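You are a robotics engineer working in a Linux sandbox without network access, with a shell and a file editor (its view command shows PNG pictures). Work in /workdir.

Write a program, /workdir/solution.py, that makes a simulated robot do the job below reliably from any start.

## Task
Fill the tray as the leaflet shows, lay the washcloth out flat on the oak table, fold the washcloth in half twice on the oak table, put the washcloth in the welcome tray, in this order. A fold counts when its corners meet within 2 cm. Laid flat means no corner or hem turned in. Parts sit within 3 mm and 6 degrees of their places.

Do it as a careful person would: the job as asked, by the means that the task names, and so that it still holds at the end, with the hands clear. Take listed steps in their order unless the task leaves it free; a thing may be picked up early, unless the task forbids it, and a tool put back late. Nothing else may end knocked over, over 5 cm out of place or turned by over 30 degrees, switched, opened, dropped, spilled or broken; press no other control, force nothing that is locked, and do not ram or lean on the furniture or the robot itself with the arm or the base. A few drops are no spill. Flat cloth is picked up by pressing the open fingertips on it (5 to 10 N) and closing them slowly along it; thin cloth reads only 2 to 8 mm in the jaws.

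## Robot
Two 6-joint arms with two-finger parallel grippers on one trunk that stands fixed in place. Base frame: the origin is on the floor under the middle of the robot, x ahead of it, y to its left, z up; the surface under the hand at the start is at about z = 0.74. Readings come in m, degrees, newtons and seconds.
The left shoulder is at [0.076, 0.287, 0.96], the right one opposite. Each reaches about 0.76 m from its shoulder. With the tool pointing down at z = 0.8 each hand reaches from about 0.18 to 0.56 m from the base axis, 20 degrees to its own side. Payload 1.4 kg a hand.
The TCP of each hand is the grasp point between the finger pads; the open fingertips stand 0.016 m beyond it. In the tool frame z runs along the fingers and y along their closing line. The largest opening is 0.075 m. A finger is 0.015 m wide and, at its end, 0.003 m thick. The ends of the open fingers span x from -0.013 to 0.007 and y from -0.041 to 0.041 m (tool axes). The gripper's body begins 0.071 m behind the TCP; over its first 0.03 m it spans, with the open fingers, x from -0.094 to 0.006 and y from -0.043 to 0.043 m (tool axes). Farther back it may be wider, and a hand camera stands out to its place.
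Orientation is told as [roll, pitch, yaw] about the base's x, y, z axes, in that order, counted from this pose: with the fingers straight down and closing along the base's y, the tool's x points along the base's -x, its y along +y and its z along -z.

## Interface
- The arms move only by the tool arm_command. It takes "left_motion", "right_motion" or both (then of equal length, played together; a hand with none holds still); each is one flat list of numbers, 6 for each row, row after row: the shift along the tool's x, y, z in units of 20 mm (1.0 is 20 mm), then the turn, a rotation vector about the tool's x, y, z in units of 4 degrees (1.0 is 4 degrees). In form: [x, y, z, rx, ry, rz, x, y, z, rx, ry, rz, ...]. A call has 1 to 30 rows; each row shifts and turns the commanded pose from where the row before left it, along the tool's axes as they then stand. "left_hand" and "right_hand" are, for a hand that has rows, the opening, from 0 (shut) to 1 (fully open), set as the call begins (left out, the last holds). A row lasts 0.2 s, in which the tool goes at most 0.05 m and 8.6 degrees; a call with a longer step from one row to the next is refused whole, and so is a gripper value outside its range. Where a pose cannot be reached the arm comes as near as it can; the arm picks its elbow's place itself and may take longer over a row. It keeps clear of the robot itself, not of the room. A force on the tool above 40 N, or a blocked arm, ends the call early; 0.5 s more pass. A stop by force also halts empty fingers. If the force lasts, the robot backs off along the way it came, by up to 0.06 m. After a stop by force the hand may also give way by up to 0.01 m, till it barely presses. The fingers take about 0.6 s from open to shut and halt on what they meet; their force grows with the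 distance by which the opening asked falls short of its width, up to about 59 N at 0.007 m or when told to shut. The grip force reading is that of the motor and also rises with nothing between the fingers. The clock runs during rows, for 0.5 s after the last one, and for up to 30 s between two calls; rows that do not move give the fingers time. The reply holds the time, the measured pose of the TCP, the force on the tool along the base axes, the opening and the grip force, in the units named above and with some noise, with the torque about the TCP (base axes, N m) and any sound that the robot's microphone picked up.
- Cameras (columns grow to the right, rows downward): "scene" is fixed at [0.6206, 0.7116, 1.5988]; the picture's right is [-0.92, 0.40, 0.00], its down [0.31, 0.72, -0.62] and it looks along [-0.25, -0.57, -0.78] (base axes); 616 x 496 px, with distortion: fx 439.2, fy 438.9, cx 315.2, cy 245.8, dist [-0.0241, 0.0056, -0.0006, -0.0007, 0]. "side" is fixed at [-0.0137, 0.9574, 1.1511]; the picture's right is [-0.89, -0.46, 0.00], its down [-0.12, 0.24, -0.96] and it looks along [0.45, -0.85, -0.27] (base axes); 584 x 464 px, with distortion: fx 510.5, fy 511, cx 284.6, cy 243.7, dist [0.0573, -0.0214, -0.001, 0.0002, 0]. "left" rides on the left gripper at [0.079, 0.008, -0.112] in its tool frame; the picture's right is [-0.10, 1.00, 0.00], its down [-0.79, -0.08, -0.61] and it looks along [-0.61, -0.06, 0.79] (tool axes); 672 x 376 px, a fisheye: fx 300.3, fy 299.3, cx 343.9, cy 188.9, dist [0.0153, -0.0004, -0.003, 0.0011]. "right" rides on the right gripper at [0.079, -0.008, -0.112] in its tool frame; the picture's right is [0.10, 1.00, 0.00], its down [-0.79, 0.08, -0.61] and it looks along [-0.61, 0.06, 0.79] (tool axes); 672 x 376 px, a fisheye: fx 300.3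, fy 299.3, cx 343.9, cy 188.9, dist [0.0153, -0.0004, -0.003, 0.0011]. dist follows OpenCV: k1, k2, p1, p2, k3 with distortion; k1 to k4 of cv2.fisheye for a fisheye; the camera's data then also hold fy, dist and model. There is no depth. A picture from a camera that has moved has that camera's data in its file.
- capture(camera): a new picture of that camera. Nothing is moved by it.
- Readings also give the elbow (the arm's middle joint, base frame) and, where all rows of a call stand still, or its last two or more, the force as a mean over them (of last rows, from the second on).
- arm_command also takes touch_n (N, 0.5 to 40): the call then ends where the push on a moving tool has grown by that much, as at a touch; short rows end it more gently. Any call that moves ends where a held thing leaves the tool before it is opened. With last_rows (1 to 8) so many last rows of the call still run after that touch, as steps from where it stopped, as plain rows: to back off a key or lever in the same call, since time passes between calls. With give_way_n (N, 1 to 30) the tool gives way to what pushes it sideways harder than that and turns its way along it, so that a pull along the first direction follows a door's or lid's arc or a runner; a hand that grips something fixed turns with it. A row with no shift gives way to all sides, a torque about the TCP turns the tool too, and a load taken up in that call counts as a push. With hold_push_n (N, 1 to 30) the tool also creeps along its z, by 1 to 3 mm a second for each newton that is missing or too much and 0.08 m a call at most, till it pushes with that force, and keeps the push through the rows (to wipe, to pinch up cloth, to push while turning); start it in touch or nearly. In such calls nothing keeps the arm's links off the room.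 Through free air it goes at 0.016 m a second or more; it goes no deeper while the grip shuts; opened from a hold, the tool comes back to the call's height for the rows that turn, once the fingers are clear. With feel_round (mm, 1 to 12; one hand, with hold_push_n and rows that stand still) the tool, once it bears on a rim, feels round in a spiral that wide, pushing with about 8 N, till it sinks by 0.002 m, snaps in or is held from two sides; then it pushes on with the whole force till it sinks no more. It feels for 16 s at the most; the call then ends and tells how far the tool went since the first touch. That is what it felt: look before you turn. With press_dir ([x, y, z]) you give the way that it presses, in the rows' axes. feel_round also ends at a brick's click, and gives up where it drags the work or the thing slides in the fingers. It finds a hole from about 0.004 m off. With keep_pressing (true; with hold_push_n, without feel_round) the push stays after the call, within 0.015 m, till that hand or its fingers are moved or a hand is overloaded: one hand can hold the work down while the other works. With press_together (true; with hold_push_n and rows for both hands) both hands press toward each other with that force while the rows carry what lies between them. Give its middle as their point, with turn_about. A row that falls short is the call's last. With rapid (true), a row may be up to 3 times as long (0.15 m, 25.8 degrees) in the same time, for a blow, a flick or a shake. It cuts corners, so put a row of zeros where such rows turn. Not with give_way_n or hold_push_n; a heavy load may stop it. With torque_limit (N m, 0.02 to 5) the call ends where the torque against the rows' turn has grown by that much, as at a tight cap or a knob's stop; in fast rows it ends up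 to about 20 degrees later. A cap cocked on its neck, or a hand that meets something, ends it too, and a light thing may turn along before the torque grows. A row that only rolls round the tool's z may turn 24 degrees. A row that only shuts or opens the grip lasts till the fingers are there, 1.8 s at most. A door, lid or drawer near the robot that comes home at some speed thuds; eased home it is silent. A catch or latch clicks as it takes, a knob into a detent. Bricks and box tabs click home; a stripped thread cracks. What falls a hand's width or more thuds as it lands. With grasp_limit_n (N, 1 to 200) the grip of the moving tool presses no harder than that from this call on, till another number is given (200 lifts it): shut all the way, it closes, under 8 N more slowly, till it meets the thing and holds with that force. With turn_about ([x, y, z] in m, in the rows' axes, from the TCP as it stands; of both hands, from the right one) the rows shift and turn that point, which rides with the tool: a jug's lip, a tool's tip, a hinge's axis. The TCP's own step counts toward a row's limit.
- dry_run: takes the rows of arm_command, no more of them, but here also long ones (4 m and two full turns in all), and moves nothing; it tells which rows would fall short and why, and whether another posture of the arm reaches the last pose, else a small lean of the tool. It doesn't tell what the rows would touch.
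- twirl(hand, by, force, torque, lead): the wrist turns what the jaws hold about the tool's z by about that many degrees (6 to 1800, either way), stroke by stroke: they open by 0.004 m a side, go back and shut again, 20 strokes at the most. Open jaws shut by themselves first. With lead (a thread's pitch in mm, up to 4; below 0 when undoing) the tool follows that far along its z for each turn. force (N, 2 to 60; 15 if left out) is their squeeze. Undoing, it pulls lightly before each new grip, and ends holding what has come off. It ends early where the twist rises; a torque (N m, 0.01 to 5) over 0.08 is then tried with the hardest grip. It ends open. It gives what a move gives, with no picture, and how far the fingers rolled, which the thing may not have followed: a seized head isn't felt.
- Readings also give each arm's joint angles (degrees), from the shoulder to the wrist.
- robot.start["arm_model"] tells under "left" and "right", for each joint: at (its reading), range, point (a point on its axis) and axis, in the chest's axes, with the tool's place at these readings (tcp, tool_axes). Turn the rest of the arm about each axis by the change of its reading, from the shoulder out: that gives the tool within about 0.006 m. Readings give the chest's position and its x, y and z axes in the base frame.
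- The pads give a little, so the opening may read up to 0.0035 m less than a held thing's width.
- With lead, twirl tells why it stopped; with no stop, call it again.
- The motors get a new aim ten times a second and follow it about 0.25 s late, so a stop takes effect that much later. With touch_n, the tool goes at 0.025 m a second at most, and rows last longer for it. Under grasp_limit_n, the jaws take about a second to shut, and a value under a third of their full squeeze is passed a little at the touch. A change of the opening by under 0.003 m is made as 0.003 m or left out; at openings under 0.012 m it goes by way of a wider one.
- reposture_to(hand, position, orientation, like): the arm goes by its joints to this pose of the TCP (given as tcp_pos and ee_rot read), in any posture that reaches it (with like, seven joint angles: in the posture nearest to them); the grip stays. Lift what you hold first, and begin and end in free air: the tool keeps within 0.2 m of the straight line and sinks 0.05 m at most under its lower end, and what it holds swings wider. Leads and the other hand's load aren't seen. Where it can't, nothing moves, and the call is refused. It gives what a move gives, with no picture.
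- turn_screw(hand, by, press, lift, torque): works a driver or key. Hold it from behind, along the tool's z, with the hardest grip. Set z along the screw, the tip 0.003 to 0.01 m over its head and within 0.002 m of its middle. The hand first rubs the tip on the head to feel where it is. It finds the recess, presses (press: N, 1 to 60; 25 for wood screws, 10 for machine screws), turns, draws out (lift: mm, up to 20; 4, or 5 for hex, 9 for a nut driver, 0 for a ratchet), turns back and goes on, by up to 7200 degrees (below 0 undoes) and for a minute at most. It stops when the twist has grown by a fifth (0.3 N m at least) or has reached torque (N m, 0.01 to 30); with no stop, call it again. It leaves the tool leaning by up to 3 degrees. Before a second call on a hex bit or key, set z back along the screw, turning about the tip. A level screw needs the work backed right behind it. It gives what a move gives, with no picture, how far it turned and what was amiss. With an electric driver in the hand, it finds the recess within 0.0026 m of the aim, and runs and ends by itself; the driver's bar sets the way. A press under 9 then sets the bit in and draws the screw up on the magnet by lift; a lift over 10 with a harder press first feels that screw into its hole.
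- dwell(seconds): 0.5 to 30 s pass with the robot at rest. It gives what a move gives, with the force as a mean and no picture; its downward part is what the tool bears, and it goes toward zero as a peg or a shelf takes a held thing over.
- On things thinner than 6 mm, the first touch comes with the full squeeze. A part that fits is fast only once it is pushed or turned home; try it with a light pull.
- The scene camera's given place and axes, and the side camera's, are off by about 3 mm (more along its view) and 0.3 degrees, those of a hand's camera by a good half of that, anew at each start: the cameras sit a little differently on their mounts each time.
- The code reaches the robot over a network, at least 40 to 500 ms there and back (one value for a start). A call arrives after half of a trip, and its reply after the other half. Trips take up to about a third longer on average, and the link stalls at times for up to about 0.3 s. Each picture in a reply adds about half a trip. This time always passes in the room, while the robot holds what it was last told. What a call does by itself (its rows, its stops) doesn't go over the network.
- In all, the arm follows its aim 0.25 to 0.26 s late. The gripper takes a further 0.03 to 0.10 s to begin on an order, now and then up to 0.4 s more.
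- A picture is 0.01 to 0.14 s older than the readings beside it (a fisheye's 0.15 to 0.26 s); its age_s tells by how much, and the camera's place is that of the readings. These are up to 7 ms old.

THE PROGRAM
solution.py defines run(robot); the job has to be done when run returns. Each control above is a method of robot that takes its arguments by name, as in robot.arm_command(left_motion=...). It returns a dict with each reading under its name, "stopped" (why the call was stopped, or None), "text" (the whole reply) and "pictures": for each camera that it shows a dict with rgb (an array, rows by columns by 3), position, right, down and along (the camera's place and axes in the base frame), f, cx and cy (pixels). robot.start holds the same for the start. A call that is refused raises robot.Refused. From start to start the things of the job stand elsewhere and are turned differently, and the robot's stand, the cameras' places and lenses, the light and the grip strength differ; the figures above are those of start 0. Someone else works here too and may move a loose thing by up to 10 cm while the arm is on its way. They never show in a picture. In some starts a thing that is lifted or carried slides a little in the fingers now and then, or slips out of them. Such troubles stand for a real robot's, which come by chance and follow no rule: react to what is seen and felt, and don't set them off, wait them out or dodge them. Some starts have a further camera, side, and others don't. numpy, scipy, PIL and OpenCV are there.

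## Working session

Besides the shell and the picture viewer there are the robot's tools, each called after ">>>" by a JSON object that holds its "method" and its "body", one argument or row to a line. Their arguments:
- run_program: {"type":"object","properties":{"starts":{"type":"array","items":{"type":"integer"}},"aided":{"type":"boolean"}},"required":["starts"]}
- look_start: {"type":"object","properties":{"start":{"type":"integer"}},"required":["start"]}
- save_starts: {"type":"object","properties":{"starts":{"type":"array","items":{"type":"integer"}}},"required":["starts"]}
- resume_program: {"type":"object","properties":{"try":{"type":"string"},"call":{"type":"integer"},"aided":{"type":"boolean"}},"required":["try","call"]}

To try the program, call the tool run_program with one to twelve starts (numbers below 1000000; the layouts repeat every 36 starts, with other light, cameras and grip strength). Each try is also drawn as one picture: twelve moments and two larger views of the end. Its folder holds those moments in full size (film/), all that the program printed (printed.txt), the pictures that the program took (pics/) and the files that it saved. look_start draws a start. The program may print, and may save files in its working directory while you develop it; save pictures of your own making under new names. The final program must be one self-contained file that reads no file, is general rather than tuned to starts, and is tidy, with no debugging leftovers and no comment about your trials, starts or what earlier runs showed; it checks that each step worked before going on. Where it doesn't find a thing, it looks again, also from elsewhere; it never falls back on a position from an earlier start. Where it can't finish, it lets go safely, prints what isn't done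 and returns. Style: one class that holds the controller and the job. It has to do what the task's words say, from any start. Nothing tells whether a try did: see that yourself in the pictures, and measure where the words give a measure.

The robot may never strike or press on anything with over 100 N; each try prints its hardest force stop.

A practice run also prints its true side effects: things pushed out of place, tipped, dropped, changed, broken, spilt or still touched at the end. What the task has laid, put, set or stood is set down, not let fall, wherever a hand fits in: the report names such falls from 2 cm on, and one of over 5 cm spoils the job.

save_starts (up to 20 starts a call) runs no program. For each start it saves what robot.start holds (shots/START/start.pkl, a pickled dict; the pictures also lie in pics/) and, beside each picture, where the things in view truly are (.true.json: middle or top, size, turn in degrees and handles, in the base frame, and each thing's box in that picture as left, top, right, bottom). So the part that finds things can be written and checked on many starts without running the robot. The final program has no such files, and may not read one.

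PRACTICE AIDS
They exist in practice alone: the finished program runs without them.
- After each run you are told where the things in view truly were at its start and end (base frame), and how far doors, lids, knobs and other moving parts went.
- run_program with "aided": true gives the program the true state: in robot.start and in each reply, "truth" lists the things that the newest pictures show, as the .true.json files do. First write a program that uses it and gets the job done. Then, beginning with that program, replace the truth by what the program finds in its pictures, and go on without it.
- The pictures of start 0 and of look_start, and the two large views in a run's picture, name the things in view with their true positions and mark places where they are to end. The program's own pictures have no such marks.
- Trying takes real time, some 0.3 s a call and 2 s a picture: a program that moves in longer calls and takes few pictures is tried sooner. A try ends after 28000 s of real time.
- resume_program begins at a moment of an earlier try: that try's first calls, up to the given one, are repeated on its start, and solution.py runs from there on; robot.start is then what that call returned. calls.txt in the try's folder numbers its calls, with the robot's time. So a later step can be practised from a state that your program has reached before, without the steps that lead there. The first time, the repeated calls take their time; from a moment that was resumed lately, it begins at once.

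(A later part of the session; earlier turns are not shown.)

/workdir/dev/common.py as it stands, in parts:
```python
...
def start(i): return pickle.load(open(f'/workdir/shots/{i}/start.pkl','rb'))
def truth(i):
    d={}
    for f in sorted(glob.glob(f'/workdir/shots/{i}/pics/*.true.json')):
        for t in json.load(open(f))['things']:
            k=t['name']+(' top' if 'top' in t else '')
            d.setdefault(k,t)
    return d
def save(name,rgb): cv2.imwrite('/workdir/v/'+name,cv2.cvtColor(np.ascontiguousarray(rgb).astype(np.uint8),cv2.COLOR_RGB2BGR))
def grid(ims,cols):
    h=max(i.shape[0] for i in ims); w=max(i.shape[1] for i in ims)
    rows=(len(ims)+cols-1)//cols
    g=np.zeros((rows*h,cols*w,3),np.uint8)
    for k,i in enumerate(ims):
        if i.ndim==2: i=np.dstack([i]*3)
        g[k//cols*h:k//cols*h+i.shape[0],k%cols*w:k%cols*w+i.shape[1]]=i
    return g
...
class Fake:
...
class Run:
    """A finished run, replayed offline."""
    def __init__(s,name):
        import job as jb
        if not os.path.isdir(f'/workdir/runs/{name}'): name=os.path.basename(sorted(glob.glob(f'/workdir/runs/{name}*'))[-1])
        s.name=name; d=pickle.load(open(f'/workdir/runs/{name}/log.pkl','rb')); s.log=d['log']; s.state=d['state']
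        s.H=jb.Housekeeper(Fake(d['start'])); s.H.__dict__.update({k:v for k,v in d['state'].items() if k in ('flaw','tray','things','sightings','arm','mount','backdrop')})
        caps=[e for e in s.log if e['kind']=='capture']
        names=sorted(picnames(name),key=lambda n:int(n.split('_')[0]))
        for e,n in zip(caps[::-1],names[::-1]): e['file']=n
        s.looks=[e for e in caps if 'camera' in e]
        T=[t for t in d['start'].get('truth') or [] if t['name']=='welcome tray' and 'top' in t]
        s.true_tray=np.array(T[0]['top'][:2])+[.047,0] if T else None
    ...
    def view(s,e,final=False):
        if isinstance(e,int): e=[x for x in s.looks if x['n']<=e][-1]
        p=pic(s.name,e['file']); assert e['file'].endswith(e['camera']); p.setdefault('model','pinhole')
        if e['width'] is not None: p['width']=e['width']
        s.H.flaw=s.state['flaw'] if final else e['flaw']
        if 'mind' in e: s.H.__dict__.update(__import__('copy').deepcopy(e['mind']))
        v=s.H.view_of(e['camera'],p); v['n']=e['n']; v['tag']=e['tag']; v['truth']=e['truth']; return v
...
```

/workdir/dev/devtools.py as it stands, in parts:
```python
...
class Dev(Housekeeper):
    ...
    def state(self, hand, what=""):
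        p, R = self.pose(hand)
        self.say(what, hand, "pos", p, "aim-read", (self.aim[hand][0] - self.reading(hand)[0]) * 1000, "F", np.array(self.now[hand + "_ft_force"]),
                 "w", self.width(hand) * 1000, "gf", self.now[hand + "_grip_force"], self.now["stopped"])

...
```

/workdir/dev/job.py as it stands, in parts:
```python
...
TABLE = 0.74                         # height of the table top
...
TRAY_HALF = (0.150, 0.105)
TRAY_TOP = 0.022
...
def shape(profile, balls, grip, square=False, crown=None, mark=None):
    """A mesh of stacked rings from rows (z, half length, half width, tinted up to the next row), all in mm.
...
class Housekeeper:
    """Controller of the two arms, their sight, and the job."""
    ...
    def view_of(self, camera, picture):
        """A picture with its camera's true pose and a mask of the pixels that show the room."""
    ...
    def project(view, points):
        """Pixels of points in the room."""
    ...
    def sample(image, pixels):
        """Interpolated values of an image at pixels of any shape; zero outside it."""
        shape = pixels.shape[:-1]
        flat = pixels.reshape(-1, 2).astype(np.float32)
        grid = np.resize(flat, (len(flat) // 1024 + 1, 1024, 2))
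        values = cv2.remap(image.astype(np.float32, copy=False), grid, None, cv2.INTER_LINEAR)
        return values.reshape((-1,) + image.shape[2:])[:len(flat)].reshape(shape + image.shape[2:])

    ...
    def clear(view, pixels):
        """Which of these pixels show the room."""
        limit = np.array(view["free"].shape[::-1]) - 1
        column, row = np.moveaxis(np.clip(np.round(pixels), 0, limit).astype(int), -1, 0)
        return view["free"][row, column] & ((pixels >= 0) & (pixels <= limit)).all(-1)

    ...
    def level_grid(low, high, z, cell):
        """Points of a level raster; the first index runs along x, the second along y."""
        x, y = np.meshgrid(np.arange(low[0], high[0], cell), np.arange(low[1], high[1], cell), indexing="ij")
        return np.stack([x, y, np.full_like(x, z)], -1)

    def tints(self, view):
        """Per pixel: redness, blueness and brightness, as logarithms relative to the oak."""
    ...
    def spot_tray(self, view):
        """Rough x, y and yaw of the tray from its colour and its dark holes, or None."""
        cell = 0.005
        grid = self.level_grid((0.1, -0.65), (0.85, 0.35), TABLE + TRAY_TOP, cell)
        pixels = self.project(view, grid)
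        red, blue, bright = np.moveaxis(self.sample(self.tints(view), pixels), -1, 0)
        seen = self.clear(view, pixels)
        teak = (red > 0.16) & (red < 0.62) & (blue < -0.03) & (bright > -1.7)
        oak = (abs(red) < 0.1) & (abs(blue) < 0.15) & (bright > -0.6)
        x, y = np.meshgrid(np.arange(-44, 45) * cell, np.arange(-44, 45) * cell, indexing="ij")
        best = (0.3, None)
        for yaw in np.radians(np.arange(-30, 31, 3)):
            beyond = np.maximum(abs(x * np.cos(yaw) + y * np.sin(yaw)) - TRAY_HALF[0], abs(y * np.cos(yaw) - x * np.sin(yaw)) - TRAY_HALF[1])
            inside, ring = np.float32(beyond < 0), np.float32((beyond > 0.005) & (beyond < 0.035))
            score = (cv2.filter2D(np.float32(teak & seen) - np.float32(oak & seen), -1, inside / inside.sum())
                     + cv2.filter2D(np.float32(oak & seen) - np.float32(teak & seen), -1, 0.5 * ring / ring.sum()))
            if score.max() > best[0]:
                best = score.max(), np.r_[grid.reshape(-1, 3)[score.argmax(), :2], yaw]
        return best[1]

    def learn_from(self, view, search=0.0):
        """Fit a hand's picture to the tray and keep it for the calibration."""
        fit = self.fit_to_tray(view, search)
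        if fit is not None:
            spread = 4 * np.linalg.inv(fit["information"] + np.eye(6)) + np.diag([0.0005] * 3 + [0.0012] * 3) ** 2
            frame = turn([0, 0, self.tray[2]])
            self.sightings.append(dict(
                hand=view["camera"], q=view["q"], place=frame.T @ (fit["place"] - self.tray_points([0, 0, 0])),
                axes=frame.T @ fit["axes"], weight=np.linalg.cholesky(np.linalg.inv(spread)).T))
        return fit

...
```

>>> {"method": "run_program", "body": {
  "starts": [361,364,365,366,367,369,372,373,374,375,380,392],
  "aided": true
}}

```text
start 361: the program ran to its end; ended at 1170 s after 605 calls; force stops 0; side effects: none; picture: runs/073_start361/film.png
truly, at the start (base frame, m): monoi flask middle [0.455, -0.381, 0.779], turned 1.0 degrees; lotion flask middle [0.398, -0.388, 0.779], turned -7.0 degrees; bath salts flask middle [0.281, -0.31, 0.779], turned -104.0 degrees; guest soap middle [0.535, -0.388, 0.752], turned -165.0 degrees; bud vase middle [0.626, -0.401, 0.764], turned -44.0 degrees; tiare flower middle [0.675, 0.135, 0.751], turned -84.0 degrees; washcloth middle [0.449, 0.02, 0.758], its own corners [[0.414, 0.113, 0.743], [0.476, 0.035, 0.743], [0.573, -0.05, 0.743], [0.416, 0.014, 0.768]], 33% lying open; oak table top [0.625, 0.325, 0.74], turned -90.0 degrees; welcome tray top [0.433, -0.225, 0.746], turned -90.0 degrees; welcome tray middle [0.48, -0.225, 0.751], turned -90.0 degrees; flower block middle [0.675, 0.005, 0.754], turned -90.0 degrees
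truly, at the end (base frame, m): monoi flask middle [0.599, -0.163, 0.785], turned 31.0 degrees; lotion flask middle [0.599, -0.208, 0.785], turned -45.0 degrees; bath salts flask middle [0.6, -0.255, 0.785], turned -40.0 degrees; guest soap middle [0.553, -0.232, 0.764], turned -89.0 degrees; bud vase middle [0.601, -0.301, 0.77], turned -34.0 degrees; tiare flower middle [0.601, -0.3, 0.791], turned -113.0 degrees; washcloth middle [0.44, -0.236, 0.76], its own corners [[0.496, -0.156, 0.755], [0.484, -0.146, 0.767], [0.494, -0.159, 0.769], [0.494, -0.153, 0.749]], 26% lying open; oak table top [0.625, 0.325, 0.74], turned -90.0 degrees; welcome tray top [0.431, -0.235, 0.746], turned -89.0 degrees; orange t-shirt middle [0.512, 0.549, 0.766], its own corners (two of the hem, then the upper outer ends) [[0.53, 0.541, 0.741], [0.496, 0.599, 0.741], [0.474, 0.636, 0.745], [0.579, 0.476, 0.741]], the middle of its top edge [0.512, 0.664, 0.741], 24% lying open
parts [0 2 0 0] [-1  2  0  0] [0 2 0 0] [1 1 0 0] [1 3 0 0] [0 1 0 0] t 408 folded 20 t 782 stowed 16 The tray is filled and holds the folded washcloth.
cpu 57 MB 253 t 1170.0 calls 605

start 364: the program ran to its end; ended at 740 s after 448 calls; force stops 0; side effects: none; picture: runs/073_start364/film.png
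truly, at the start (base frame, m): monoi flask middle [0.482, -0.322, 0.779], turned -116.0 degrees; lotion flask middle [0.284, -0.327, 0.779], turned 47.0 degrees; bath salts flask middle [0.585, -0.181, 0.779], turned -97.0 degrees; guest soap middle [0.6, -0.246, 0.752], turned 117.0 degrees; bud vase middle [0.61, -0.025, 0.764], turned 6.0 degrees; tiare flower middle [0.448, 0.105, 0.751], turned 158.0 degrees; washcloth middle [0.33, 0.167, 0.76], its own corners [[0.326, 0.258, 0.743], [0.362, 0.157, 0.743], [0.404, 0.041, 0.743], [0.211, 0.188, 0.743]], 34% lying open; oak table top [0.525, 0.375, 0.74], turned -90.0 degrees; welcome tray top [0.333, -0.175, 0.746], turned -90.0 degrees; welcome tray middle [0.38, -0.175, 0.751], turned -90.0 degrees; flower block middle [0.575, 0.055, 0.754], turned -90.0 degrees
truly, at the end (base frame, m): monoi flask middle [0.506, -0.106, 0.785], turned -85.0 degrees; lotion flask middle [0.503, -0.152, 0.785], turned 91.0 degrees; bath salts flask middle [0.503, -0.199, 0.785], turned -137.0 degrees; guest soap middle [0.457, -0.174, 0.764], turned 89.0 degrees; bud vase middle [0.501, -0.246, 0.77], turned -8.0 degrees; tiare flower middle [0.501, -0.244, 0.792], turned -88.0 degrees; washcloth middle [0.336, -0.183, 0.759], its own corners [[0.407, -0.118, 0.751], [0.408, -0.122, 0.773], [0.413, -0.114, 0.763], [0.41, -0.117, 0.757]], 26% lying open; oak table top [0.525, 0.375, 0.74], turned -90.0 degrees; welcome tray top [0.334, -0.171, 0.746], turned -92.0 degrees; orange t-shirt middle [0.412, 0.599, 0.766], its own corners (two of the hem, then the upper outer ends) [[0.43, 0.591, 0.741], [0.396, 0.65, 0.741], [0.374, 0.686, 0.745], [0.479, 0.526, 0.741]], the middle of its top edge [0.412, 0.714, 0.741],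 24% lying open
parts [1 0 0 0] [-1  1  0  0] [1 1 0 0] [1 0 0 0] [0 2 1 4] [1 1 0 0] t 460 folded 9 t 670 stowed 9 The tray is filled and holds the folded washcloth.
cpu 55 MB 263 t 740.3 calls 448

start 365: the program ran to its end; ended at 716 s after 396 calls; force stops 0; side effects: none; picture: runs/073_start365/film.png
truly, at the start (base frame, m): monoi flask middle [0.403, -0.437, 0.779], turned 129.0 degrees; lotion flask middle [0.49, -0.491, 0.779], turned 2.0 degrees; bath salts flask middle [0.331, -0.432, 0.779], turned -39.0 degrees; guest soap middle [0.68, -0.304, 0.752], turned 71.0 degrees; bud vase middle [0.564, -0.43, 0.764], turned -63.0 degrees; tiare flower middle [0.55, 0.136, 0.751], turned 125.0 degrees; washcloth middle [0.429, 0.045, 0.757], its own corners [[0.389, 0.137, 0.743], [0.462, 0.064, 0.743], [0.546, -0.052, 0.784], [0.302, 0.02, 0.743]], 38% lying open; oak table top [0.625, 0.275, 0.74], turned -90.0 degrees; welcome tray top [0.433, -0.275, 0.746], turned -90.0 degrees; welcome tray middle [0.48, -0.275, 0.751], turned -90.0 degrees
truly, at the end (base frame, m): monoi flask middle [0.601, -0.204, 0.785], turned 159.0 degrees; lotion flask middle [0.601, -0.253, 0.785], turned 18.0 degrees; bath salts flask middle [0.602, -0.3, 0.785], turned -19.0 degrees; guest soap middle [0.556, -0.275, 0.764], turned 90.0 degrees; bud vase middle [0.601, -0.346, 0.77], turned -55.0 degrees; tiare flower middle [0.602, -0.344, 0.792], turned 155.0 degrees; washcloth middle [0.445, -0.277, 0.76], its own corners [[0.505, -0.199, 0.749], [0.514, -0.212, 0.772], [0.51, -0.202, 0.764], [0.499, -0.198, 0.756]], 26% lying open; oak table top [0.625, 0.275, 0.74], turned -90.0 degrees; welcome tray top [0.433, -0.275, 0.746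], turned -90.0 degrees; orange t-shirt middle [0.512, 0.499, 0.766], its own corners (two of the hem, then the upper outer ends) [[0.53, 0.491, 0.741], [0.496, 0.549, 0.741], [0.474, 0.586, 0.745], [0.579, 0.426, 0.741]], the middle of its top edge [0.512, 0.614, 0.741], 24% lying open; welcome tray middle [0.48, -0.275, 0.751], turned -90.0 degrees
parts [-1  1  0  0] [-1 -1  0  0] [ 0 -1  0  0] [-1 -1  0  0] [0 1 1 3] [1 0 0 0] t 417 folded 21 t 645 stowed 21 The tray is filled and holds the folded washcloth.
cpu 42 MB 252 t 715.9 calls 396

start 366: the program ran to its end; ended at 854 s after 430 calls; force stops 0; side effects: none; picture: runs/073_start366/film.png
truly, at the start (base frame, m): monoi flask middle [0.647, -0.222, 0.779], turned -163.0 degrees; lotion flask middle [0.302, -0.368, 0.779], turned -32.0 degrees; bath salts flask middle [0.414, -0.389, 0.779], turned -121.0 degrees; guest soap middle [0.527, -0.38, 0.752], turned 150.0 degrees; bud vase middle [0.632, -0.35, 0.764], turned 82.0 degrees; tiare flower middle [0.48, 0.033, 0.751], turned 137.0 degrees; washcloth middle [0.425, 0.037, 0.763], its own corners [[0.402, 0.12, 0.743], [0.451, 0.034, 0.743], [0.541, -0.047, 0.752], [0.307, 0.057, 0.75]], 24% lying open; oak table top [0.575, 0.325, 0.74], turned -90.0 degrees; welcome tray top [0.383, -0.225, 0.746], turned -90.0 degrees; welcome tray middle [0.43, -0.225, 0.751], turned -90.0 degrees; flower block middle [0.625, 0.005, 0.754], turned -90.0 degrees
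truly, at the end (base frame, m): monoi flask middle [0.552, -0.154, 0.785], turned -160.0 degrees; lotion flask middle [0.551, -0.201, 0.785], turned 7.0 degrees; bath salts flask middle [0.553, -0.249, 0.785], turned -115.0 degrees; guest soap middle [0.505, -0.226, 0.764], turned 91.0 degrees; bud vase middle [0.551, -0.295, 0.77], turned 78.0 degrees; tiare flower middle [0.553, -0.295, 0.791], turned 95.0 degrees; washcloth middle [0.395, -0.227, 0.76], its own corners [[0.462, -0.158, 0.751], [0.466, -0.165, 0.773], [0.462, -0.151, 0.764], [0.459, -0.155, 0.755]], 26% lying open; oak table top [0.575, 0.325, 0.74], turned -90.0 degrees; welcome tray top [0.383, -0.226, 0.746], turned -90.0 degrees; orange t-shirt middle [0.462, 0.549, 0.766], its own corners (two of the hem, then the upper outer ends) [[0.48, 0.541, 0.741], [0.446, 0.599, 0.741], [0.424, 0.636, 0.745], [0.529, 0.476, 0.741]], the middle of its top edge [0.462, 0.664, 0.741], 24% lying open; welcome tray middle [0.43, -0.226, 0.751], turned -90.0 degrees
parts [0 2 0 0] [-1  2  0  0] [1 1 0 0] [-1  1  0  0] [1 1 0 0] [0 0 0 0] t 568 folded 17 t 773 stowed 15 The tray is filled and holds the folded washcloth.
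cpu 92 MB 255 t 854.1 calls 430

start 367: the program ran to its end; ended at 868 s after 491 calls; force stops 0; side effects: none; picture: runs/073_start367/film.png
truly, at the start (base frame, m): monoi flask middle [0.418, -0.475, 0.779], turned 124.0 degrees; lotion flask middle [0.335, -0.492, 0.779], turned 41.0 degrees; bath salts flask middle [0.207, -0.476, 0.779], turned 10.0 degrees; guest soap middle [0.583, -0.286, 0.752], turned 68.0 degrees; bud vase middle [0.463, -0.084, 0.764], turned -96.0 degrees; tiare flower middle [0.527, 0.096, 0.751], turned 52.0 degrees; washcloth middle [0.313, 0.0, 0.763], its own corners [[0.324, 0.094, 0.743], [0.338, -0.008, 0.743], [0.389, -0.053, 0.759], [0.219, 0.063, 0.745]], 24% lying open; oak table top [0.525, 0.225, 0.74], turned -90.0 degrees; welcome tray top [0.333, -0.325, 0.746], turned -90.0 degrees; welcome tray middle [0.38, -0.325, 0.751], turned -90.0 degrees; flower block middle [0.575, -0.095, 0.754], turned -90.0 degrees
truly, at the end (base frame, m): monoi flask middle [0.503, -0.253, 0.785], turned 164.0 degrees; lotion flask middle [0.504, -0.3, 0.785], turned 72.0 degrees; bath salts flask middle [0.504, -0.348, 0.785], turned 85.0 degrees; guest soap middle [0.457, -0.323, 0.764], turned 90.0 degrees; bud vase middle [0.504, -0.394, 0.77], turned -131.0 degrees; tiare flower middle [0.502, -0.393, 0.792], turned 153.0 degrees; washcloth middle [0.35, -0.326, 0.759], its own corners [[0.409, -0.243, 0.749], [0.405, -0.254, 0.775], [0.407, -0.244, 0.767], [0.405, -0.239, 0.756]], 26% lying open; oak table top [0.525, 0.225, 0.74], turned -90.0 degrees; welcome tray top [0.334, -0.323, 0.746], turned -90.0 degrees; orange t-shirt middle [0.412, 0.449, 0.766], its own corners (two of the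 hem, then the upper outer ends) [[0.43, 0.441, 0.741], [0.396, 0.5, 0.741], [0.374, 0.536, 0.745], [0.479, 0.376, 0.741]], the middle of its top edge [0.412, 0.564, 0.741], 24% lying open; welcome tray middle [0.381, -0.323, 0.751], turned -90.0 degrees
parts [0 0 0 0] [1 0 0 0] [ 1 -1  0  0] [ 1 -1  0  0] [-1  0  1  4] [1 0 0 0] t 436 folded 13 t 748 stowed 15 The tray is filled and holds the folded washcloth.
cpu 55 MB 267 t 867.8 calls 491

start 369: the program ran to its end; ended at 854 s after 482 calls; force stops 0; side effects: none; picture: runs/073_start369/film.png
truly, at the start (base frame, m): monoi flask middle [0.438, -0.39, 0.779], turned -59.0 degrees; lotion flask middle [0.285, -0.366, 0.779], turned -159.0 degrees; bath salts flask middle [0.384, -0.42, 0.779], turned 166.0 degrees; guest soap middle [0.578, -0.205, 0.752], turned -10.0 degrees; bud vase middle [0.39, -0.075, 0.764], turned 167.0 degrees; tiare flower middle [0.531, -0.039, 0.751], turned -173.0 degrees; washcloth middle [0.335, 0.091, 0.763], its own corners [[0.311, 0.172, 0.743], [0.364, 0.09, 0.743], [0.448, 0.018, 0.747], [0.216, 0.107, 0.752]], 23% lying open; oak table top [0.525, 0.325, 0.74], turned -90.0 degrees; welcome tray top [0.333, -0.225, 0.746], turned -90.0 degrees; welcome tray middle [0.38, -0.225, 0.751], turned -90.0 degrees; flower block middle [0.575, 0.005, 0.754], turned -90.0 degrees
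truly, at the end (base frame, m): monoi flask middle [0.509, -0.155, 0.785], turned -42.0 degrees; lotion flask middle [0.506, -0.202, 0.785], turned -112.0 degrees; bath salts flask middle [0.504, -0.248, 0.785], turned 180.0 degrees; guest soap middle [0.46, -0.222, 0.764], turned -93.0 degrees; bud vase middle [0.502, -0.294, 0.77], turned 129.0 degrees; tiare flower middle [0.502, -0.293, 0.791], turned -105.0 degrees; washcloth middle [0.339, -0.219, 0.76], its own corners [[0.378, -0.14, 0.749], [0.389, -0.146, 0.775], [0.405, -0.139, 0.76], [0.399, -0.135, 0.751]], 25% lying open; oak table top [0.525, 0.325, 0.74], turned -90.0 degrees; welcome tray top [0.337, -0.217, 0.746], turned -93.0 degrees; orange t-shirt middle [0.412, 0.549, 0.766], its own corners (two of the hem, then the upper outer ends) [[0.43, 0.541, 0.741], [0.396, 0.6, 0.741], [0.374, 0.636, 0.745], [0.479, 0.476, 0.741]], the middle of its top edge [0.412, 0.664, 0.741], 24% lying open; welcome tray middle [0.384, -0.219, 0.751], turned -93.0 degrees
parts [-1  0  0  0] [-1  0  0  0] [-1  1  0  0] [0 1 0 0] [0 2 0 0] [1 1 0 0] t 475 folded 25 t 769 stowed 27 The tray is filled and holds the folded washcloth.
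cpu 59 MB 264 t 854.3 calls 482

start 372: the program ran to its end; ended at 27 s after 16 calls; force stops 0; side effects: none; picture: runs/073_start372/film.png
truly, at the start (base frame, m): monoi flask middle [0.389, -0.305, 0.779], turned -141.0 degrees; lotion flask middle [0.259, -0.265, 0.779], turned 72.0 degrees; bath salts flask middle [0.322, -0.304, 0.779], turned -97.0 degrees; guest soap middle [0.648, -0.25, 0.752], turned -68.0 degrees; bud vase middle [0.641, -0.039, 0.764], turned 138.0 degrees; tiare flower middle [0.607, 0.055, 0.751], turned 80.0 degrees; washcloth middle [0.421, 0.178, 0.758], its own corners [[0.395, 0.275, 0.743], [0.454, 0.191, 0.743], [0.534, 0.079, 0.768], [0.299, 0.177, 0.743]], 35% lying open; oak table top [0.575, 0.425, 0.74], turned -90.0 degrees; welcome tray top [0.383, -0.125, 0.746], turned -90.0 degrees; flower block middle [0.625, 0.105, 0.754], turned -90.0 degrees; welcome tray middle [0.43, -0.125, 0.751], turned -90.0 degrees
truly, at the end (base frame, m): monoi flask middle [0.389, -0.305, 0.779], turned -141.0 degrees; lotion flask middle [0.259, -0.265, 0.779], turned 72.0 degrees; bath salts flask middle [0.322, -0.304, 0.779], turned -97.0 degrees; guest soap middle [0.648, -0.25, 0.752], turned -68.0 degrees; bud vase middle [0.641, -0.039, 0.764], turned 138.0 degrees; tiare flower middle [0.607, 0.055, 0.751], turned 80.0 degrees; washcloth middle [0.421, 0.178, 0.758], its own corners [[0.395, 0.275, 0.743], [0.454, 0.191, 0.743], [0.534, 0.079, 0.768], [0.299, 0.177, 0.743]], 35% lying open; oak table top [0.575, 0.425, 0.74], turned -90.0 degrees; welcome tray top [0.383, -0.125, 0.746], turned -90.0 degrees; orange t-shirt middle [0.462, 0.649, 0.766], its own corners (two of the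 hem, then the upper outer ends) [[0.48, 0.641, 0.741], [0.446, 0.7, 0.741], [0.424, 0.736, 0.745], [0.528, 0.576, 0.741]], the middle of its top edge [0.462, 0.764, 0.741], 24% lying open
Stopped, as the right camera cannot make out the tray. Not done: filling the tray, making room for the washcloth, flattening and folding the washcloth, putting it in the tray, seeing to the flower block, checking the tray, standing clear
cpu 3 MB 148 t 27.3 calls 16

start 373: the program ran to its end; ended at 1532 s after 711 calls; force stops 0; side effects: none; picture: runs/073_start373/film.png
truly, at the start (base frame, m): monoi flask middle [0.586, -0.167, 0.779], turned 20.0 degrees; lotion flask middle [0.422, -0.388, 0.779], turned -95.0 degrees; bath salts flask middle [0.333, -0.367, 0.779], turned -149.0 degrees; guest soap middle [0.627, -0.395, 0.752], turned 22.0 degrees; bud vase middle [0.37, -0.064, 0.764], turned -2.0 degrees; tiare flower middle [0.56, 0.137, 0.751], turned -20.0 degrees; washcloth middle [0.302, 0.043, 0.76], its own corners [[0.304, 0.14, 0.743], [0.339, 0.035, 0.743], [0.373, -0.043, 0.78], [0.178, 0.047, 0.743]], 34% lying open; oak table top [0.525, 0.325, 0.74], turned -90.0 degrees; welcome tray top [0.333, -0.225, 0.746], turned -90.0 degrees; welcome tray middle [0.38, -0.225, 0.751], turned -90.0 degrees; flower block middle [0.575, 0.005, 0.754], turned -90.0 degrees
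truly, at the end (base frame, m): monoi flask middle [0.509, -0.156, 0.785], turned 28.0 degrees; lotion flask middle [0.506, -0.202, 0.785], turned -87.0 degrees; bath salts flask middle [0.503, -0.25, 0.785], turned -137.0 degrees; guest soap middle [0.459, -0.223, 0.764], turned 87.0 degrees; bud vase middle [0.501, -0.296, 0.77], turned 91.0 degrees; tiare flower middle [0.501, -0.296, 0.791], turned 161.0 degrees; washcloth middle [0.326, -0.23, 0.76], its own corners [[0.383, -0.151, 0.749], [0.386, -0.159, 0.776], [0.376, -0.145, 0.761], [0.382, -0.15, 0.758]], 25% lying open; oak table top [0.525, 0.325, 0.74], turned -90.0 degrees; welcome tray top [0.336, -0.218, 0.746], turned -93.0 degrees; orange t-shirt middle [0.412, 0.549, 0.766], its own corners (two of the hem, then the upper outer ends) [[0.43, 0.541, 0.741], [0.396, 0.6, 0.741], [0.374, 0.636, 0.745], [0.479, 0.476, 0.741]], the middle of its top edge [0.412, 0.664, 0.741], 24% lying open; welcome tray middle [0.383, -0.22, 0.751], turned -93.0 degrees
parts [0 1 0 0] [0 1 0 0] [-1  0  0  0] [0 0 0 0] [0 0 0 0] [1 1 0 0] t 1239 folded 16 t 1439 stowed 17 The tray is filled and holds the folded washcloth.
cpu 262 MB 507 t 1532.2 calls 711

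start 374: the program ran to its end; ended at 1022 s after 631 calls; force stops 0; side effects: none; picture: runs/073_start374/film.png
truly, at the start (base frame, m): monoi flask middle [0.333, -0.303, 0.779], turned 60.0 degrees; lotion flask middle [0.215, -0.292, 0.779], turned -118.0 degrees; bath salts flask middle [0.598, -0.305, 0.779], turned -80.0 degrees; guest soap middle [0.608, -0.072, 0.752], turned 172.0 degrees; bud vase middle [0.484, 0.239, 0.764], turned -93.0 degrees; tiare flower middle [0.49, 0.154, 0.751], turned -10.0 degrees; washcloth middle [0.286, 0.144, 0.763], its own corners [[0.268, 0.227, 0.743], [0.316, 0.142, 0.743], [0.398, 0.064, 0.757], [0.17, 0.171, 0.749]], 24% lying open; oak table top [0.525, 0.425, 0.74], turned -90.0 degrees; welcome tray top [0.333, -0.125, 0.746], turned -90.0 degrees; flower block middle [0.575, 0.105, 0.754], turned -90.0 degrees; welcome tray middle [0.38, -0.125, 0.751], turned -90.0 degrees
truly, at the end (base frame, m): monoi flask middle [0.502, -0.055, 0.785], turned 110.0 degrees; lotion flask middle [0.503, -0.103, 0.785], turned -138.0 degrees; bath salts flask middle [0.501, -0.148, 0.785], turned -79.0 degrees; guest soap middle [0.34, -0.172, 0.758], turned 114.0 degrees; bud vase middle [0.502, -0.194, 0.77], turned 154.0 degrees; tiare flower middle [0.341, -0.086, 0.757], turned -145.0 degrees; washcloth middle [0.286, 0.144, 0.763], its own corners [[0.268, 0.227, 0.743], [0.316, 0.142, 0.743], [0.398, 0.064, 0.757], [0.17, 0.171, 0.749]], 24% lying open; oak table top [0.525, 0.425, 0.74], turned -90.0 degrees; welcome tray top [0.333, -0.125, 0.746], turned -90.0 degrees; orange t-shirt middle [0.412, 0.649, 0.766], its own corners (two of the hem, then the upper outer ends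) [[0.43, 0.641, 0.741], [0.396, 0.7, 0.741], [0.374, 0.736, 0.745], [0.479, 0.576, 0.741]], the middle of its top edge [0.412, 0.764, 0.741], 24% lying open
Stopped, as the flower is not in its place. Not done: filling the tray, making room for the washcloth, flattening and folding the washcloth, putting it in the tray, seeing to the flower block, checking the tray, standing clear
cpu 175 MB 369 t 1022.0 calls 631

start 375: the program ran to its end; ended at 812 s after 400 calls; force stops 0; side effects: none; picture: runs/073_start375/film.png
truly, at the start (base frame, m): monoi flask middle [0.368, -0.492, 0.779], turned -83.0 degrees; lotion flask middle [0.282, -0.462, 0.779], turned 80.0 degrees; bath salts flask middle [0.537, -0.482, 0.779], turned 75.0 degrees; guest soap middle [0.598, -0.382, 0.752], turned 24.0 degrees; bud vase middle [0.512, 0.019, 0.764], turned 44.0 degrees; tiare flower middle [0.579, -0.315, 0.751], turned 148.0 degrees; washcloth middle [0.297, -0.041, 0.758], its own corners [[0.289, 0.055, 0.743], [0.332, -0.035, 0.743], [0.392, -0.152, 0.77], [0.182, -0.004, 0.757]], 33% lying open; oak table top [0.525, 0.225, 0.74], turned -90.0 degrees; welcome tray top [0.333, -0.325, 0.746], turned -90.0 degrees; welcome tray middle [0.38, -0.325, 0.751], turned -90.0 degrees; flower block middle [0.575, -0.095, 0.754], turned -90.0 degrees
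truly, at the end (base frame, m): monoi flask middle [0.501, -0.255, 0.785], turned -44.0 degrees; lotion flask middle [0.502, -0.303, 0.785], turned 141.0 degrees; bath salts flask middle [0.501, -0.349, 0.785], turned 99.0 degrees; guest soap middle [0.456, -0.324, 0.764], turned 90.0 degrees; bud vase middle [0.503, -0.395, 0.77], turned 15.0 degrees; tiare flower middle [0.504, -0.395, 0.791], turned 158.0 degrees; washcloth middle [0.347, -0.333, 0.759], its own corners [[0.413, -0.259, 0.751], [0.412, -0.264, 0.771], [0.405, -0.255, 0.763], [0.416, -0.261, 0.758]], 26% lying open; oak table top [0.525, 0.225, 0.74], turned -90.0 degrees; welcome tray top [0.333, -0.325, 0.746], turned -90.0 degrees; orange t-shirt middle [0.412, 0.449, 0.766], its own corners (two of the hem, then the upper outer ends) [[0.43, 0.441, 0.741], [0.396, 0.5, 0.741], [0.374, 0.536, 0.745], [0.479, 0.376, 0.741]], the middle of its top edge [0.412, 0.564, 0.741], 24% lying open; welcome tray middle [0.38, -0.325, 0.751], turned -90.0 degrees; folded teal t-shirt middle [0.376, 0.86, 0.771], turned -89.0 degrees
parts [-1  0  0  0] [ 0 -1  0  0] [-1  0  0  0] [0 0 0 0] [2 0 0 0] [1 1 0 0] t 409 folded 16 t 714 stowed 13 The tray is filled and holds the folded washcloth.
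cpu 50 MB 272 t 812.1 calls 400

start 380: the program ran to its end; ended at 825 s after 399 calls; force stops 0; side effects: none; picture: runs/073_start380/film.png
truly, at the start (base frame, m): monoi flask middle [0.649, -0.085, 0.779], turned -15.0 degrees; lotion flask middle [0.516, -0.359, 0.779], turned 84.0 degrees; bath salts flask middle [0.437, -0.316, 0.779], turned -97.0 degrees; guest soap middle [0.645, -0.246, 0.752], turned -82.0 degrees; bud vase middle [0.541, 0.041, 0.764], turned -83.0 degrees; tiare flower middle [0.525, 0.219, 0.751], turned 71.0 degrees; washcloth middle [0.393, 0.118, 0.757], its own corners [[0.361, 0.209, 0.743], [0.427, 0.134, 0.743], [0.521, 0.044, 0.743], [0.263, 0.079, 0.743]], 38% lying open; oak table top [0.575, 0.375, 0.74], turned -90.0 degrees; welcome tray top [0.383, -0.175, 0.746], turned -90.0 degrees; welcome tray middle [0.43, -0.175, 0.751], turned -90.0 degrees; flower block middle [0.625, 0.055, 0.754], turned -90.0 degrees
truly, at the end (base frame, m): monoi flask middle [0.554, -0.105, 0.785], turned -17.0 degrees; lotion flask middle [0.553, -0.152, 0.785], turned 92.0 degrees; bath salts flask middle [0.553, -0.198, 0.785], turned -100.0 degrees; guest soap middle [0.506, -0.174, 0.764], turned -90.0 degrees; bud vase middle [0.551, -0.245, 0.77], turned -135.0 degrees; tiare flower middle [0.552, -0.245, 0.791], turned 155.0 degrees; washcloth middle [0.384, -0.177, 0.76], its own corners [[0.446, -0.097, 0.749], [0.438, -0.105, 0.774], [0.445, -0.099, 0.764], [0.44, -0.096, 0.756]], 26% lying open; oak table top [0.575, 0.375, 0.74], turned -90.0 degrees; welcome tray top [0.384, -0.171, 0.746], turned -91.0 degrees; orange t-shirt middle [0.462, 0.599, 0.766], its own corners (two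 of the hem, then the upper outer ends) [[0.48, 0.591, 0.741], [0.446, 0.649, 0.741], [0.424, 0.686, 0.745], [0.529, 0.526, 0.741]], the middle of its top edge [0.462, 0.714, 0.741], 24% lying open
parts [ 0 -1  0  0] [ 0 -1  0  0] [0 0 0 0] [-1 -1  0  0] [ 0 -1  0  0] [ 0 -1  0  0] t 450 folded 15 t 731 stowed 11 The tray is filled and holds the folded washcloth.
cpu 48 MB 255 t 825.0 calls 399

start 392: the program ran to its end; ended at 703 s after 435 calls; force stops 0; side effects: none; picture: runs/073_start392/film.png
truly, at the start (base frame, m): monoi flask middle [0.414, -0.347, 0.779], turned 40.0 degrees; lotion flask middle [0.2, -0.336, 0.779], turned -127.0 degrees; bath salts flask middle [0.348, -0.35, 0.779], turned 54.0 degrees; guest soap middle [0.577, -0.037, 0.752], turned 165.0 degrees; bud vase middle [0.486, 0.176, 0.764], turned -127.0 degrees; tiare flower middle [0.491, 0.056, 0.774], turned 167.0 degrees; washcloth middle [0.307, 0.091, 0.76], its own corners [[0.305, 0.192, 0.743], [0.339, 0.096, 0.742], [0.381, -0.038, 0.771], [0.195, 0.128, 0.743]], 34% lying open; oak table top [0.525, 0.375, 0.74], turned -90.0 degrees; welcome tray top [0.333, -0.175, 0.746], turned -90.0 degrees; welcome tray middle [0.38, -0.175, 0.751], turned -90.0 degrees; flower block middle [0.518, 0.054, 0.754], turned -74.0 degrees
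truly, at the end (base frame, m): monoi flask middle [0.501, -0.105, 0.785], turned 75.0 degrees; lotion flask middle [0.501, -0.152, 0.785], turned -161.0 degrees; bath salts flask middle [0.501, -0.199, 0.785], turned 70.0 degrees; guest soap middle [0.456, -0.175, 0.764], turned 91.0 degrees; bud vase middle [0.502, -0.244, 0.77], turned -163.0 degrees; tiare flower middle [0.504, -0.244, 0.791], turned 172.0 degrees; washcloth middle [0.332, -0.173, 0.759], its own corners [[0.399, -0.102, 0.751], [0.393, -0.101, 0.776], [0.402, -0.095, 0.763], [0.395, -0.097, 0.757]], 26% lying open; oak table top [0.525, 0.375, 0.74], turned -90.0 degrees; welcome tray top [0.333, -0.175, 0.746], turned -90.0 degrees; orange t-shirt middle [0.412, 0.599, 0.766], its own corners (two of the hem, then the upper outer ends) [[0.43, 0.591, 0.741], [0.396, 0.65, 0.741], [0.374, 0.686, 0.745], [0.479, 0.526, 0.741]], the middle of its top edge [0.412, 0.714, 0.741], 24% lying open; welcome tray middle [0.38, -0.175, 0.751], turned -90.0 degrees
parts [-1  0  0  0] [-1  0  0  0] [-1  0  0  0] [0 1 0 0] [2 1 0 0] [1 0 0 0] t 309 folded 10 t 598 stowed 11 The tray is filled and holds the folded washcloth.
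cpu 52 MB 255 t 702.5 calls 435
```

```bash
cd /workdir/dev; python3 - <<'E'
from common import *
import job as jb
R=Run('073_start372'); H=R.H
st=H.robot.start
print([(e['n'],e['kind'],(e.get('reply') or {}).get('stopped'),e.get('error')) for e in R.log])
print('tray',R.state['tray'],[e['tray'] for e in R.looks])
H2=jb.Housekeeper(Fake(st))
for n,p in st['pictures'].items(): print(n,H2.spot_tray(H2.view_of(n,p)))
ims=[st['pictures']['scene']['rgb']]+[R.view(e)['rgb'] for e in R.looks][:5]
save('a.png',grid([cv2.resize(i,None,fx=.7,fy=.7) for i in ims],3))
E
```

```text
[(1, 'arm_command', None, None), (2, 'arm_command', None, None), (3, 'capture', None, None), (4, 'arm_command', None, None), (5, 'capture', None, None), (6, 'arm_command', None, None), (7, 'capture', None, None), (8, 'arm_command', None, None), (9, 'capture', None, None), (10, 'arm_command', None, None), (11, 'capture', None, None), (12, 'arm_command', None, None), (13, 'capture', None, None), (14, 'arm_command', None, None), (15, 'capture', None, None), (16, 'arm_command', None, None)]
tray [ 0.835 -0.61   0.   ] [array([ 0.845, -0.645,  0.   ]), array([ 0.845, -0.645,  0.   ]), array([ 0.845, -0.645,  0.   ]), array([ 0.845, -0.645,  0.   ]), array([ 0.845, -0.645,  0.   ]), array([ 0.845, -0.645,  0.   ]), array([ 0.845, -0.645,  0.   ])]
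scene [ 0.845 -0.645  0.   ]
right [ 0.385 -0.11   0.052]
left [ 0.43  -0.135 -0.105]
side [ 0.425 -0.135 -0.052]
```

View /workdir/v/a.png

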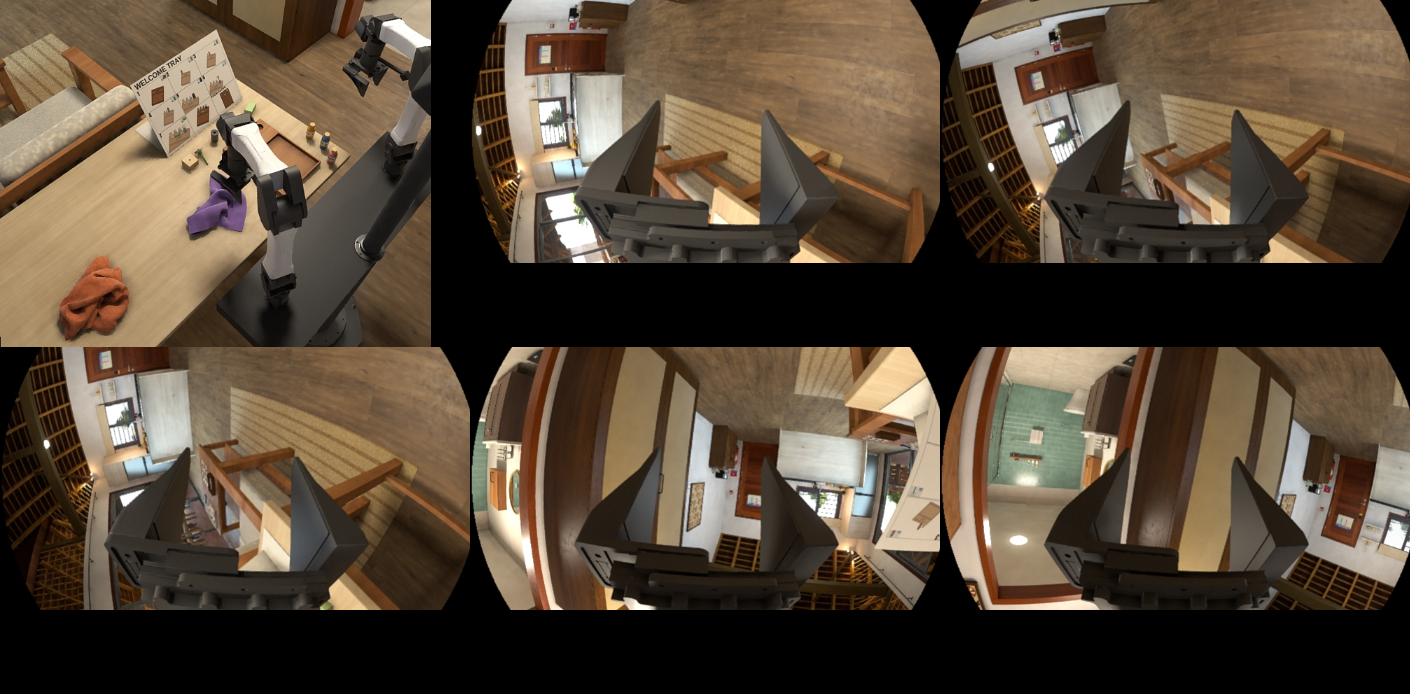

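>>> {"method": "save_starts", "body": {
  "starts": [396,397,398,399,400,401,402,403,404,405,406,407,408,409,410,411,412,413,414,415]
}}

```text
shots/396: start.pkl, pics/000_scene.true.json, pics/000_right.true.json, pics/000_left.true.json, pics/000_side.true.json
shots/397: start.pkl, pics/000_scene.true.json, pics/000_right.true.json, pics/000_left.true.json, pics/000_side.true.json
shots/398: start.pkl, pics/000_scene.true.json, pics/000_right.true.json, pics/000_left.true.json, pics/000_side.true.json
shots/399: start.pkl, pics/000_scene.true.json, pics/000_right.true.json, pics/000_left.true.json, pics/000_side.true.json
shots/400: start.pkl, pics/000_scene.true.json, pics/000_right.true.json, pics/000_left.true.json, pics/000_side.true.json
shots/401: start.pkl, pics/000_scene.true.json, pics/000_right.true.json, pics/000_left.true.json, pics/000_side.true.json
shots/402: start.pkl, pics/000_scene.true.json, pics/000_right.true.json, pics/000_left.true.json, pics/000_side.true.json
shots/403: start.pkl, pics/000_scene.true.json, pics/000_right.true.json, pics/000_left.true.json, pics/000_side.true.json
shots/404: start.pkl, pics/000_scene.true.json, pics/000_right.true.json, pics/000_left.true.json, pics/000_side.true.json
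shots/405: start.pkl, pics/000_scene.true.json, pics/000_right.true.json, pics/000_left.true.json, pics/000_side.true.json
shots/406: start.pkl, pics/000_scene.true.json, pics/000_right.true.json, pics/000_left.true.json, pics/000_side.true.json
shots/407: start.pkl, pics/000_scene.true.json, pics/000_right.true.json, pics/000_left.true.json, pics/000_side.true.json
shots/408: start.pkl, pics/000_scene.true.json, pics/000_right.true.json, pics/000_left.true.json, pics/000_side.true.json
shots/409: start.pkl, pics/000_scene.true.json, pics/000_right.true.json, pics/000_left.true.json, pics/000_side.true.json
shots/410: start.pkl, pics/000_scene.true.json, pics/000_right.true.json, pics/000_left.true.json, pics/000_side.true.json
shots/411: start.pkl, pics/000_scene.true.json, pics/000_right.true.json, pics/000_left.true.json, pics/000_side.true.json
shots/412: start.pkl, pics/000_scene.true.json, pics/000_right.true.json, pics/000_left.true.json, pics/000_side.true.json
shots/413: start.pkl, pics/000_scene.true.json, pics/000_right.true.json, pics/000_left.true.json, pics/000_side.true.json
shots/414: start.pkl, pics/000_scene.true.json, pics/000_right.true.json, pics/000_left.true.json, pics/000_side.true.json
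shots/415: start.pkl, pics/000_scene.true.json, pics/000_right.true.json, pics/000_left.true.json, pics/000_side.true.json
```

```bash
cd /workdir/dev; ls ../shots | wc -l; grep -n "spot_tray" src/*.py; sed -n '/def tints/,/def tray_points/p' src/c_sight.py; sed -n '/def view_of/,/def project/p' src/c_sight.py
```

```text
59
src/c_sight.py:214:    def spot_tray(self, view):
src/d_plan.py:198:            self.tray = self.spot_tray(view)
src/d_plan.py:203:            self.tray = view and self.spot_tray(view)
src/d_plan.py:221:                    rough = self.spot_tray(view)
src/g_parts.py:86:                known, rough = self.tray, self.spot_tray(view)
    def tints(self, view):
        """Per pixel: redness, blueness and brightness, as logarithms relative to the oak."""
        if "tints" not in view:
            log = np.log(cv2.GaussianBlur(view["rgb"].astype(np.float32), (0, 0), 0.7) + 6)
            tints = np.dstack([log[..., 0] - log[..., 1], log[..., 2] - log[..., 1], log[..., 1]])
            pixels = self.project(view, self.level_grid((0.25, -0.45), (0.7, 0.6), TABLE, 0.01))
            found = self.sample(tints, pixels)[self.clear(view, pixels)]
            oak = found[(abs(found[:, 0] - 0.17) < 0.17) & (abs(found[:, 1] + 0.32) < 0.2) & (found[:, 2] > 4)]
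            known = self.oak.setdefault(view["camera"], [])
            if len(oak) > 100:
                known.append(np.median(oak[oak[:, 2] >= np.percentile(oak[:, 2], 40)], 0))
            view["tints"] = tints - np.median(known or [(0.17, -0.3, 5.2)], 0).astype(np.float32)
        return view["tints"]

    # ------------------------------------------------------------------ the tray, and the arms' flaws

    def tray_points(self, local, tray=None):
    def view_of(self, camera, picture):
        """A picture with its camera's true pose and a mask of the pixels that show the room."""
        view = dict(picture, camera=camera, place=np.array(picture["position"]), axes=self.given_axes(picture))
        view["free"] = np.ones(picture["rgb"].shape[:2], bool)
        if camera in HANDS:
            offset, facing_axes = self.mount[camera]
            tool_axes = view["axes"] @ facing_axes.T
            view["q"] = self.solve(camera, view["place"] - tool_axes @ offset, tool_axes)
            view["tool"] = self.true_pose(camera, view["q"])
            view["place"], view["axes"] = self.camera_pose(camera, *view["tool"])
            view["free"] = self.free_pixels(camera, view.setdefault("width", self.width(camera)))
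        return view

    def look(self, camera):
        return self.view_of(camera, self.robot.capture(camera=camera)["pictures"][camera])

    def free_pixels(self, hand, width):
        """Pixels of a hand's camera that lie inside its lens circle and beside its gripper."""
        lens = self.robot.start["pictures"][hand]
        view = dict(lens, place=self.mount[hand][0], axes=self.mount[hand][1])
        free = np.zeros(lens["rgb"].shape[:2], np.uint8)
        cv2.circle(free, (int(lens["cx"]), int(lens["cy"])), 322, 1, -1)
        blade = np.array([[0.007, 0.004, 0.014], [0.009, 0.008, -0.02], [0.010, 0.026, -0.06], [0.010, 0.029, -0.072],
                          [-0.07, 0.02, -0.072], [-0.07, 0, -0.07], [-0.02, 0, 0], [-0.007, 0, 0.016], [0.005, 0, 0.017]])
        for side in (-1, 1):
            outline = self.project(view, (blade + [0, width / 2, 0]) * [1, side, 1])
            cv2.fillPoly(free, [np.round(outline).astype(np.int32)], 0)
        cv2.rectangle(free, (150, 272), (550, free.shape[0]), 0, -1)
        return cv2.erode(free, np.ones((9, 9), np.uint8)) > 0

    @staticmethod
    def project(view, points):
```

```bash
cd /workdir/dev; python3 - <<'E'
from ed import sub
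f='src/c_sight.py'
s=open(f).read()
a=s.index('    def spot_tray(self, view):'); b=s.index('    def learn_from(')
s=s[:a]+'''    def spot_tray(self, *views):
        """Rough x, y and yaw of the tray from its colour against the oak, or None."""
        cell = 0.005
        grid = self.level_grid((0.1, -0.65), (0.85, 0.35), TABLE + TRAY_TOP, cell)
        votes, seen = np.zeros((2,) + grid.shape[:2])
        for view in views:
            pixels = self.project(view, grid)
            red, blue, bright = np.moveaxis(self.sample(self.tints(view), pixels), -1, 0)
            teak = (red > 0.16) & (red < 0.62) & (blue < -0.03) & (bright > -1.7)
            oak = (abs(red) < 0.1) & (abs(blue) < 0.15) & (bright > -0.6)
            votes += self.clear(view, pixels) * (1.0 * teak - oak)
            seen += self.clear(view, pixels) & (teak | oak)
        x, y = np.meshgrid(np.arange(-44, 45) * cell, np.arange(-44, 45) * cell, indexing="ij")
        best = (0.3, None)
        for yaw in np.radians(np.arange(-30, 31, 3)):
            beyond = np.maximum(abs(x * np.cos(yaw) + y * np.sin(yaw)) - TRAY_HALF[0], abs(y * np.cos(yaw) - x * np.sin(yaw)) - TRAY_HALF[1])
            inside, ring = beyond < 0, (beyond > 0.005) & (beyond < 0.035)
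            score = cv2.filter2D(votes / np.maximum(seen, 1), -1, inside / inside.sum() - 0.5 * ring / ring.sum(), borderType=cv2.BORDER_CONSTANT)
            if score.max() > best[0]:
                best = score.max(), np.r_[grid.reshape(-1, 3)[score.argmax(), :2], yaw]
        return best[1]

'''+s[b:]
open(f,'w').write(s)
E
python3 build.py; cat > t125.py <<'E'
from common import *
import job as jb, inspect, textwrap
src=textwrap.dedent(inspect.getsource(jb.Housekeeper.spot_tray)).replace('return best[1]','return best').replace('best = (0.3, None)','best = (-9, None)')
ns=dict(vars(jb)); exec(src,ns)
S={}
for d in os.listdir('../shots'):
    t=truth(int(d)); S[int(d)]=start(int(d))
for r in glob.glob('../runs/073_*'): S[int(r.split('start')[1])]=pickle.load(open(r+'/log.pkl','rb'))['start']
rows=[]
for k,st in sorted(S.items()):
    t=truth(k%36); T=np.array(t['welcome tray top']['top'][:2])+[.047,0] if 'welcome tray top' in t else np.array(t['welcome tray']['centre'][:2])
    H=jb.Housekeeper(Fake(st)); V={n:H.view_of(n,p) for n,p in st['pictures'].items()}
    row=[k]
    for names in (['scene'],['right'],['left'],['scene','right','left']):
        s,p=ns['spot_tray'](H,*[V[n] for n in names]); row+=[s,np.linalg.norm(p[:2]-T)*1000]
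    rows.append(row+[np.degrees(p[2])])
rows=np.array(rows)
for j,n in enumerate(['scene','right','left','all']):
    s,e=rows[:,1+2*j],rows[:,2+2*j]; ok=e<70
    print(n,'good',ok.sum(),'score min %.2f'%s[ok].min(),'err med %.0f max %.0f'%(np.median(e[ok]),e[ok].max()),'bad',[(int(k),round(a,2),int(b)) for k,a,b in zip(rows[~ok,0],s[~ok],e[~ok])][:12])
print(abs(rows[:,-1]).max())
E
python3 t125.py
```

```text
scene good 71 score min 0.55 err med 7 max 30 bad []
right good 71 score min 0.57 err med 21 max 47 bad []
left good 67 score min 0.69 err med 21 max 66 bad [(8, np.float64(1.04), 70), (30, np.float64(0.88), 79), (64, np.float64(0.88), 85), (404, np.float64(1.01), 75)]
all good 71 score min 0.84 err med 10 max 36 bad []
3.0000000000000004
```

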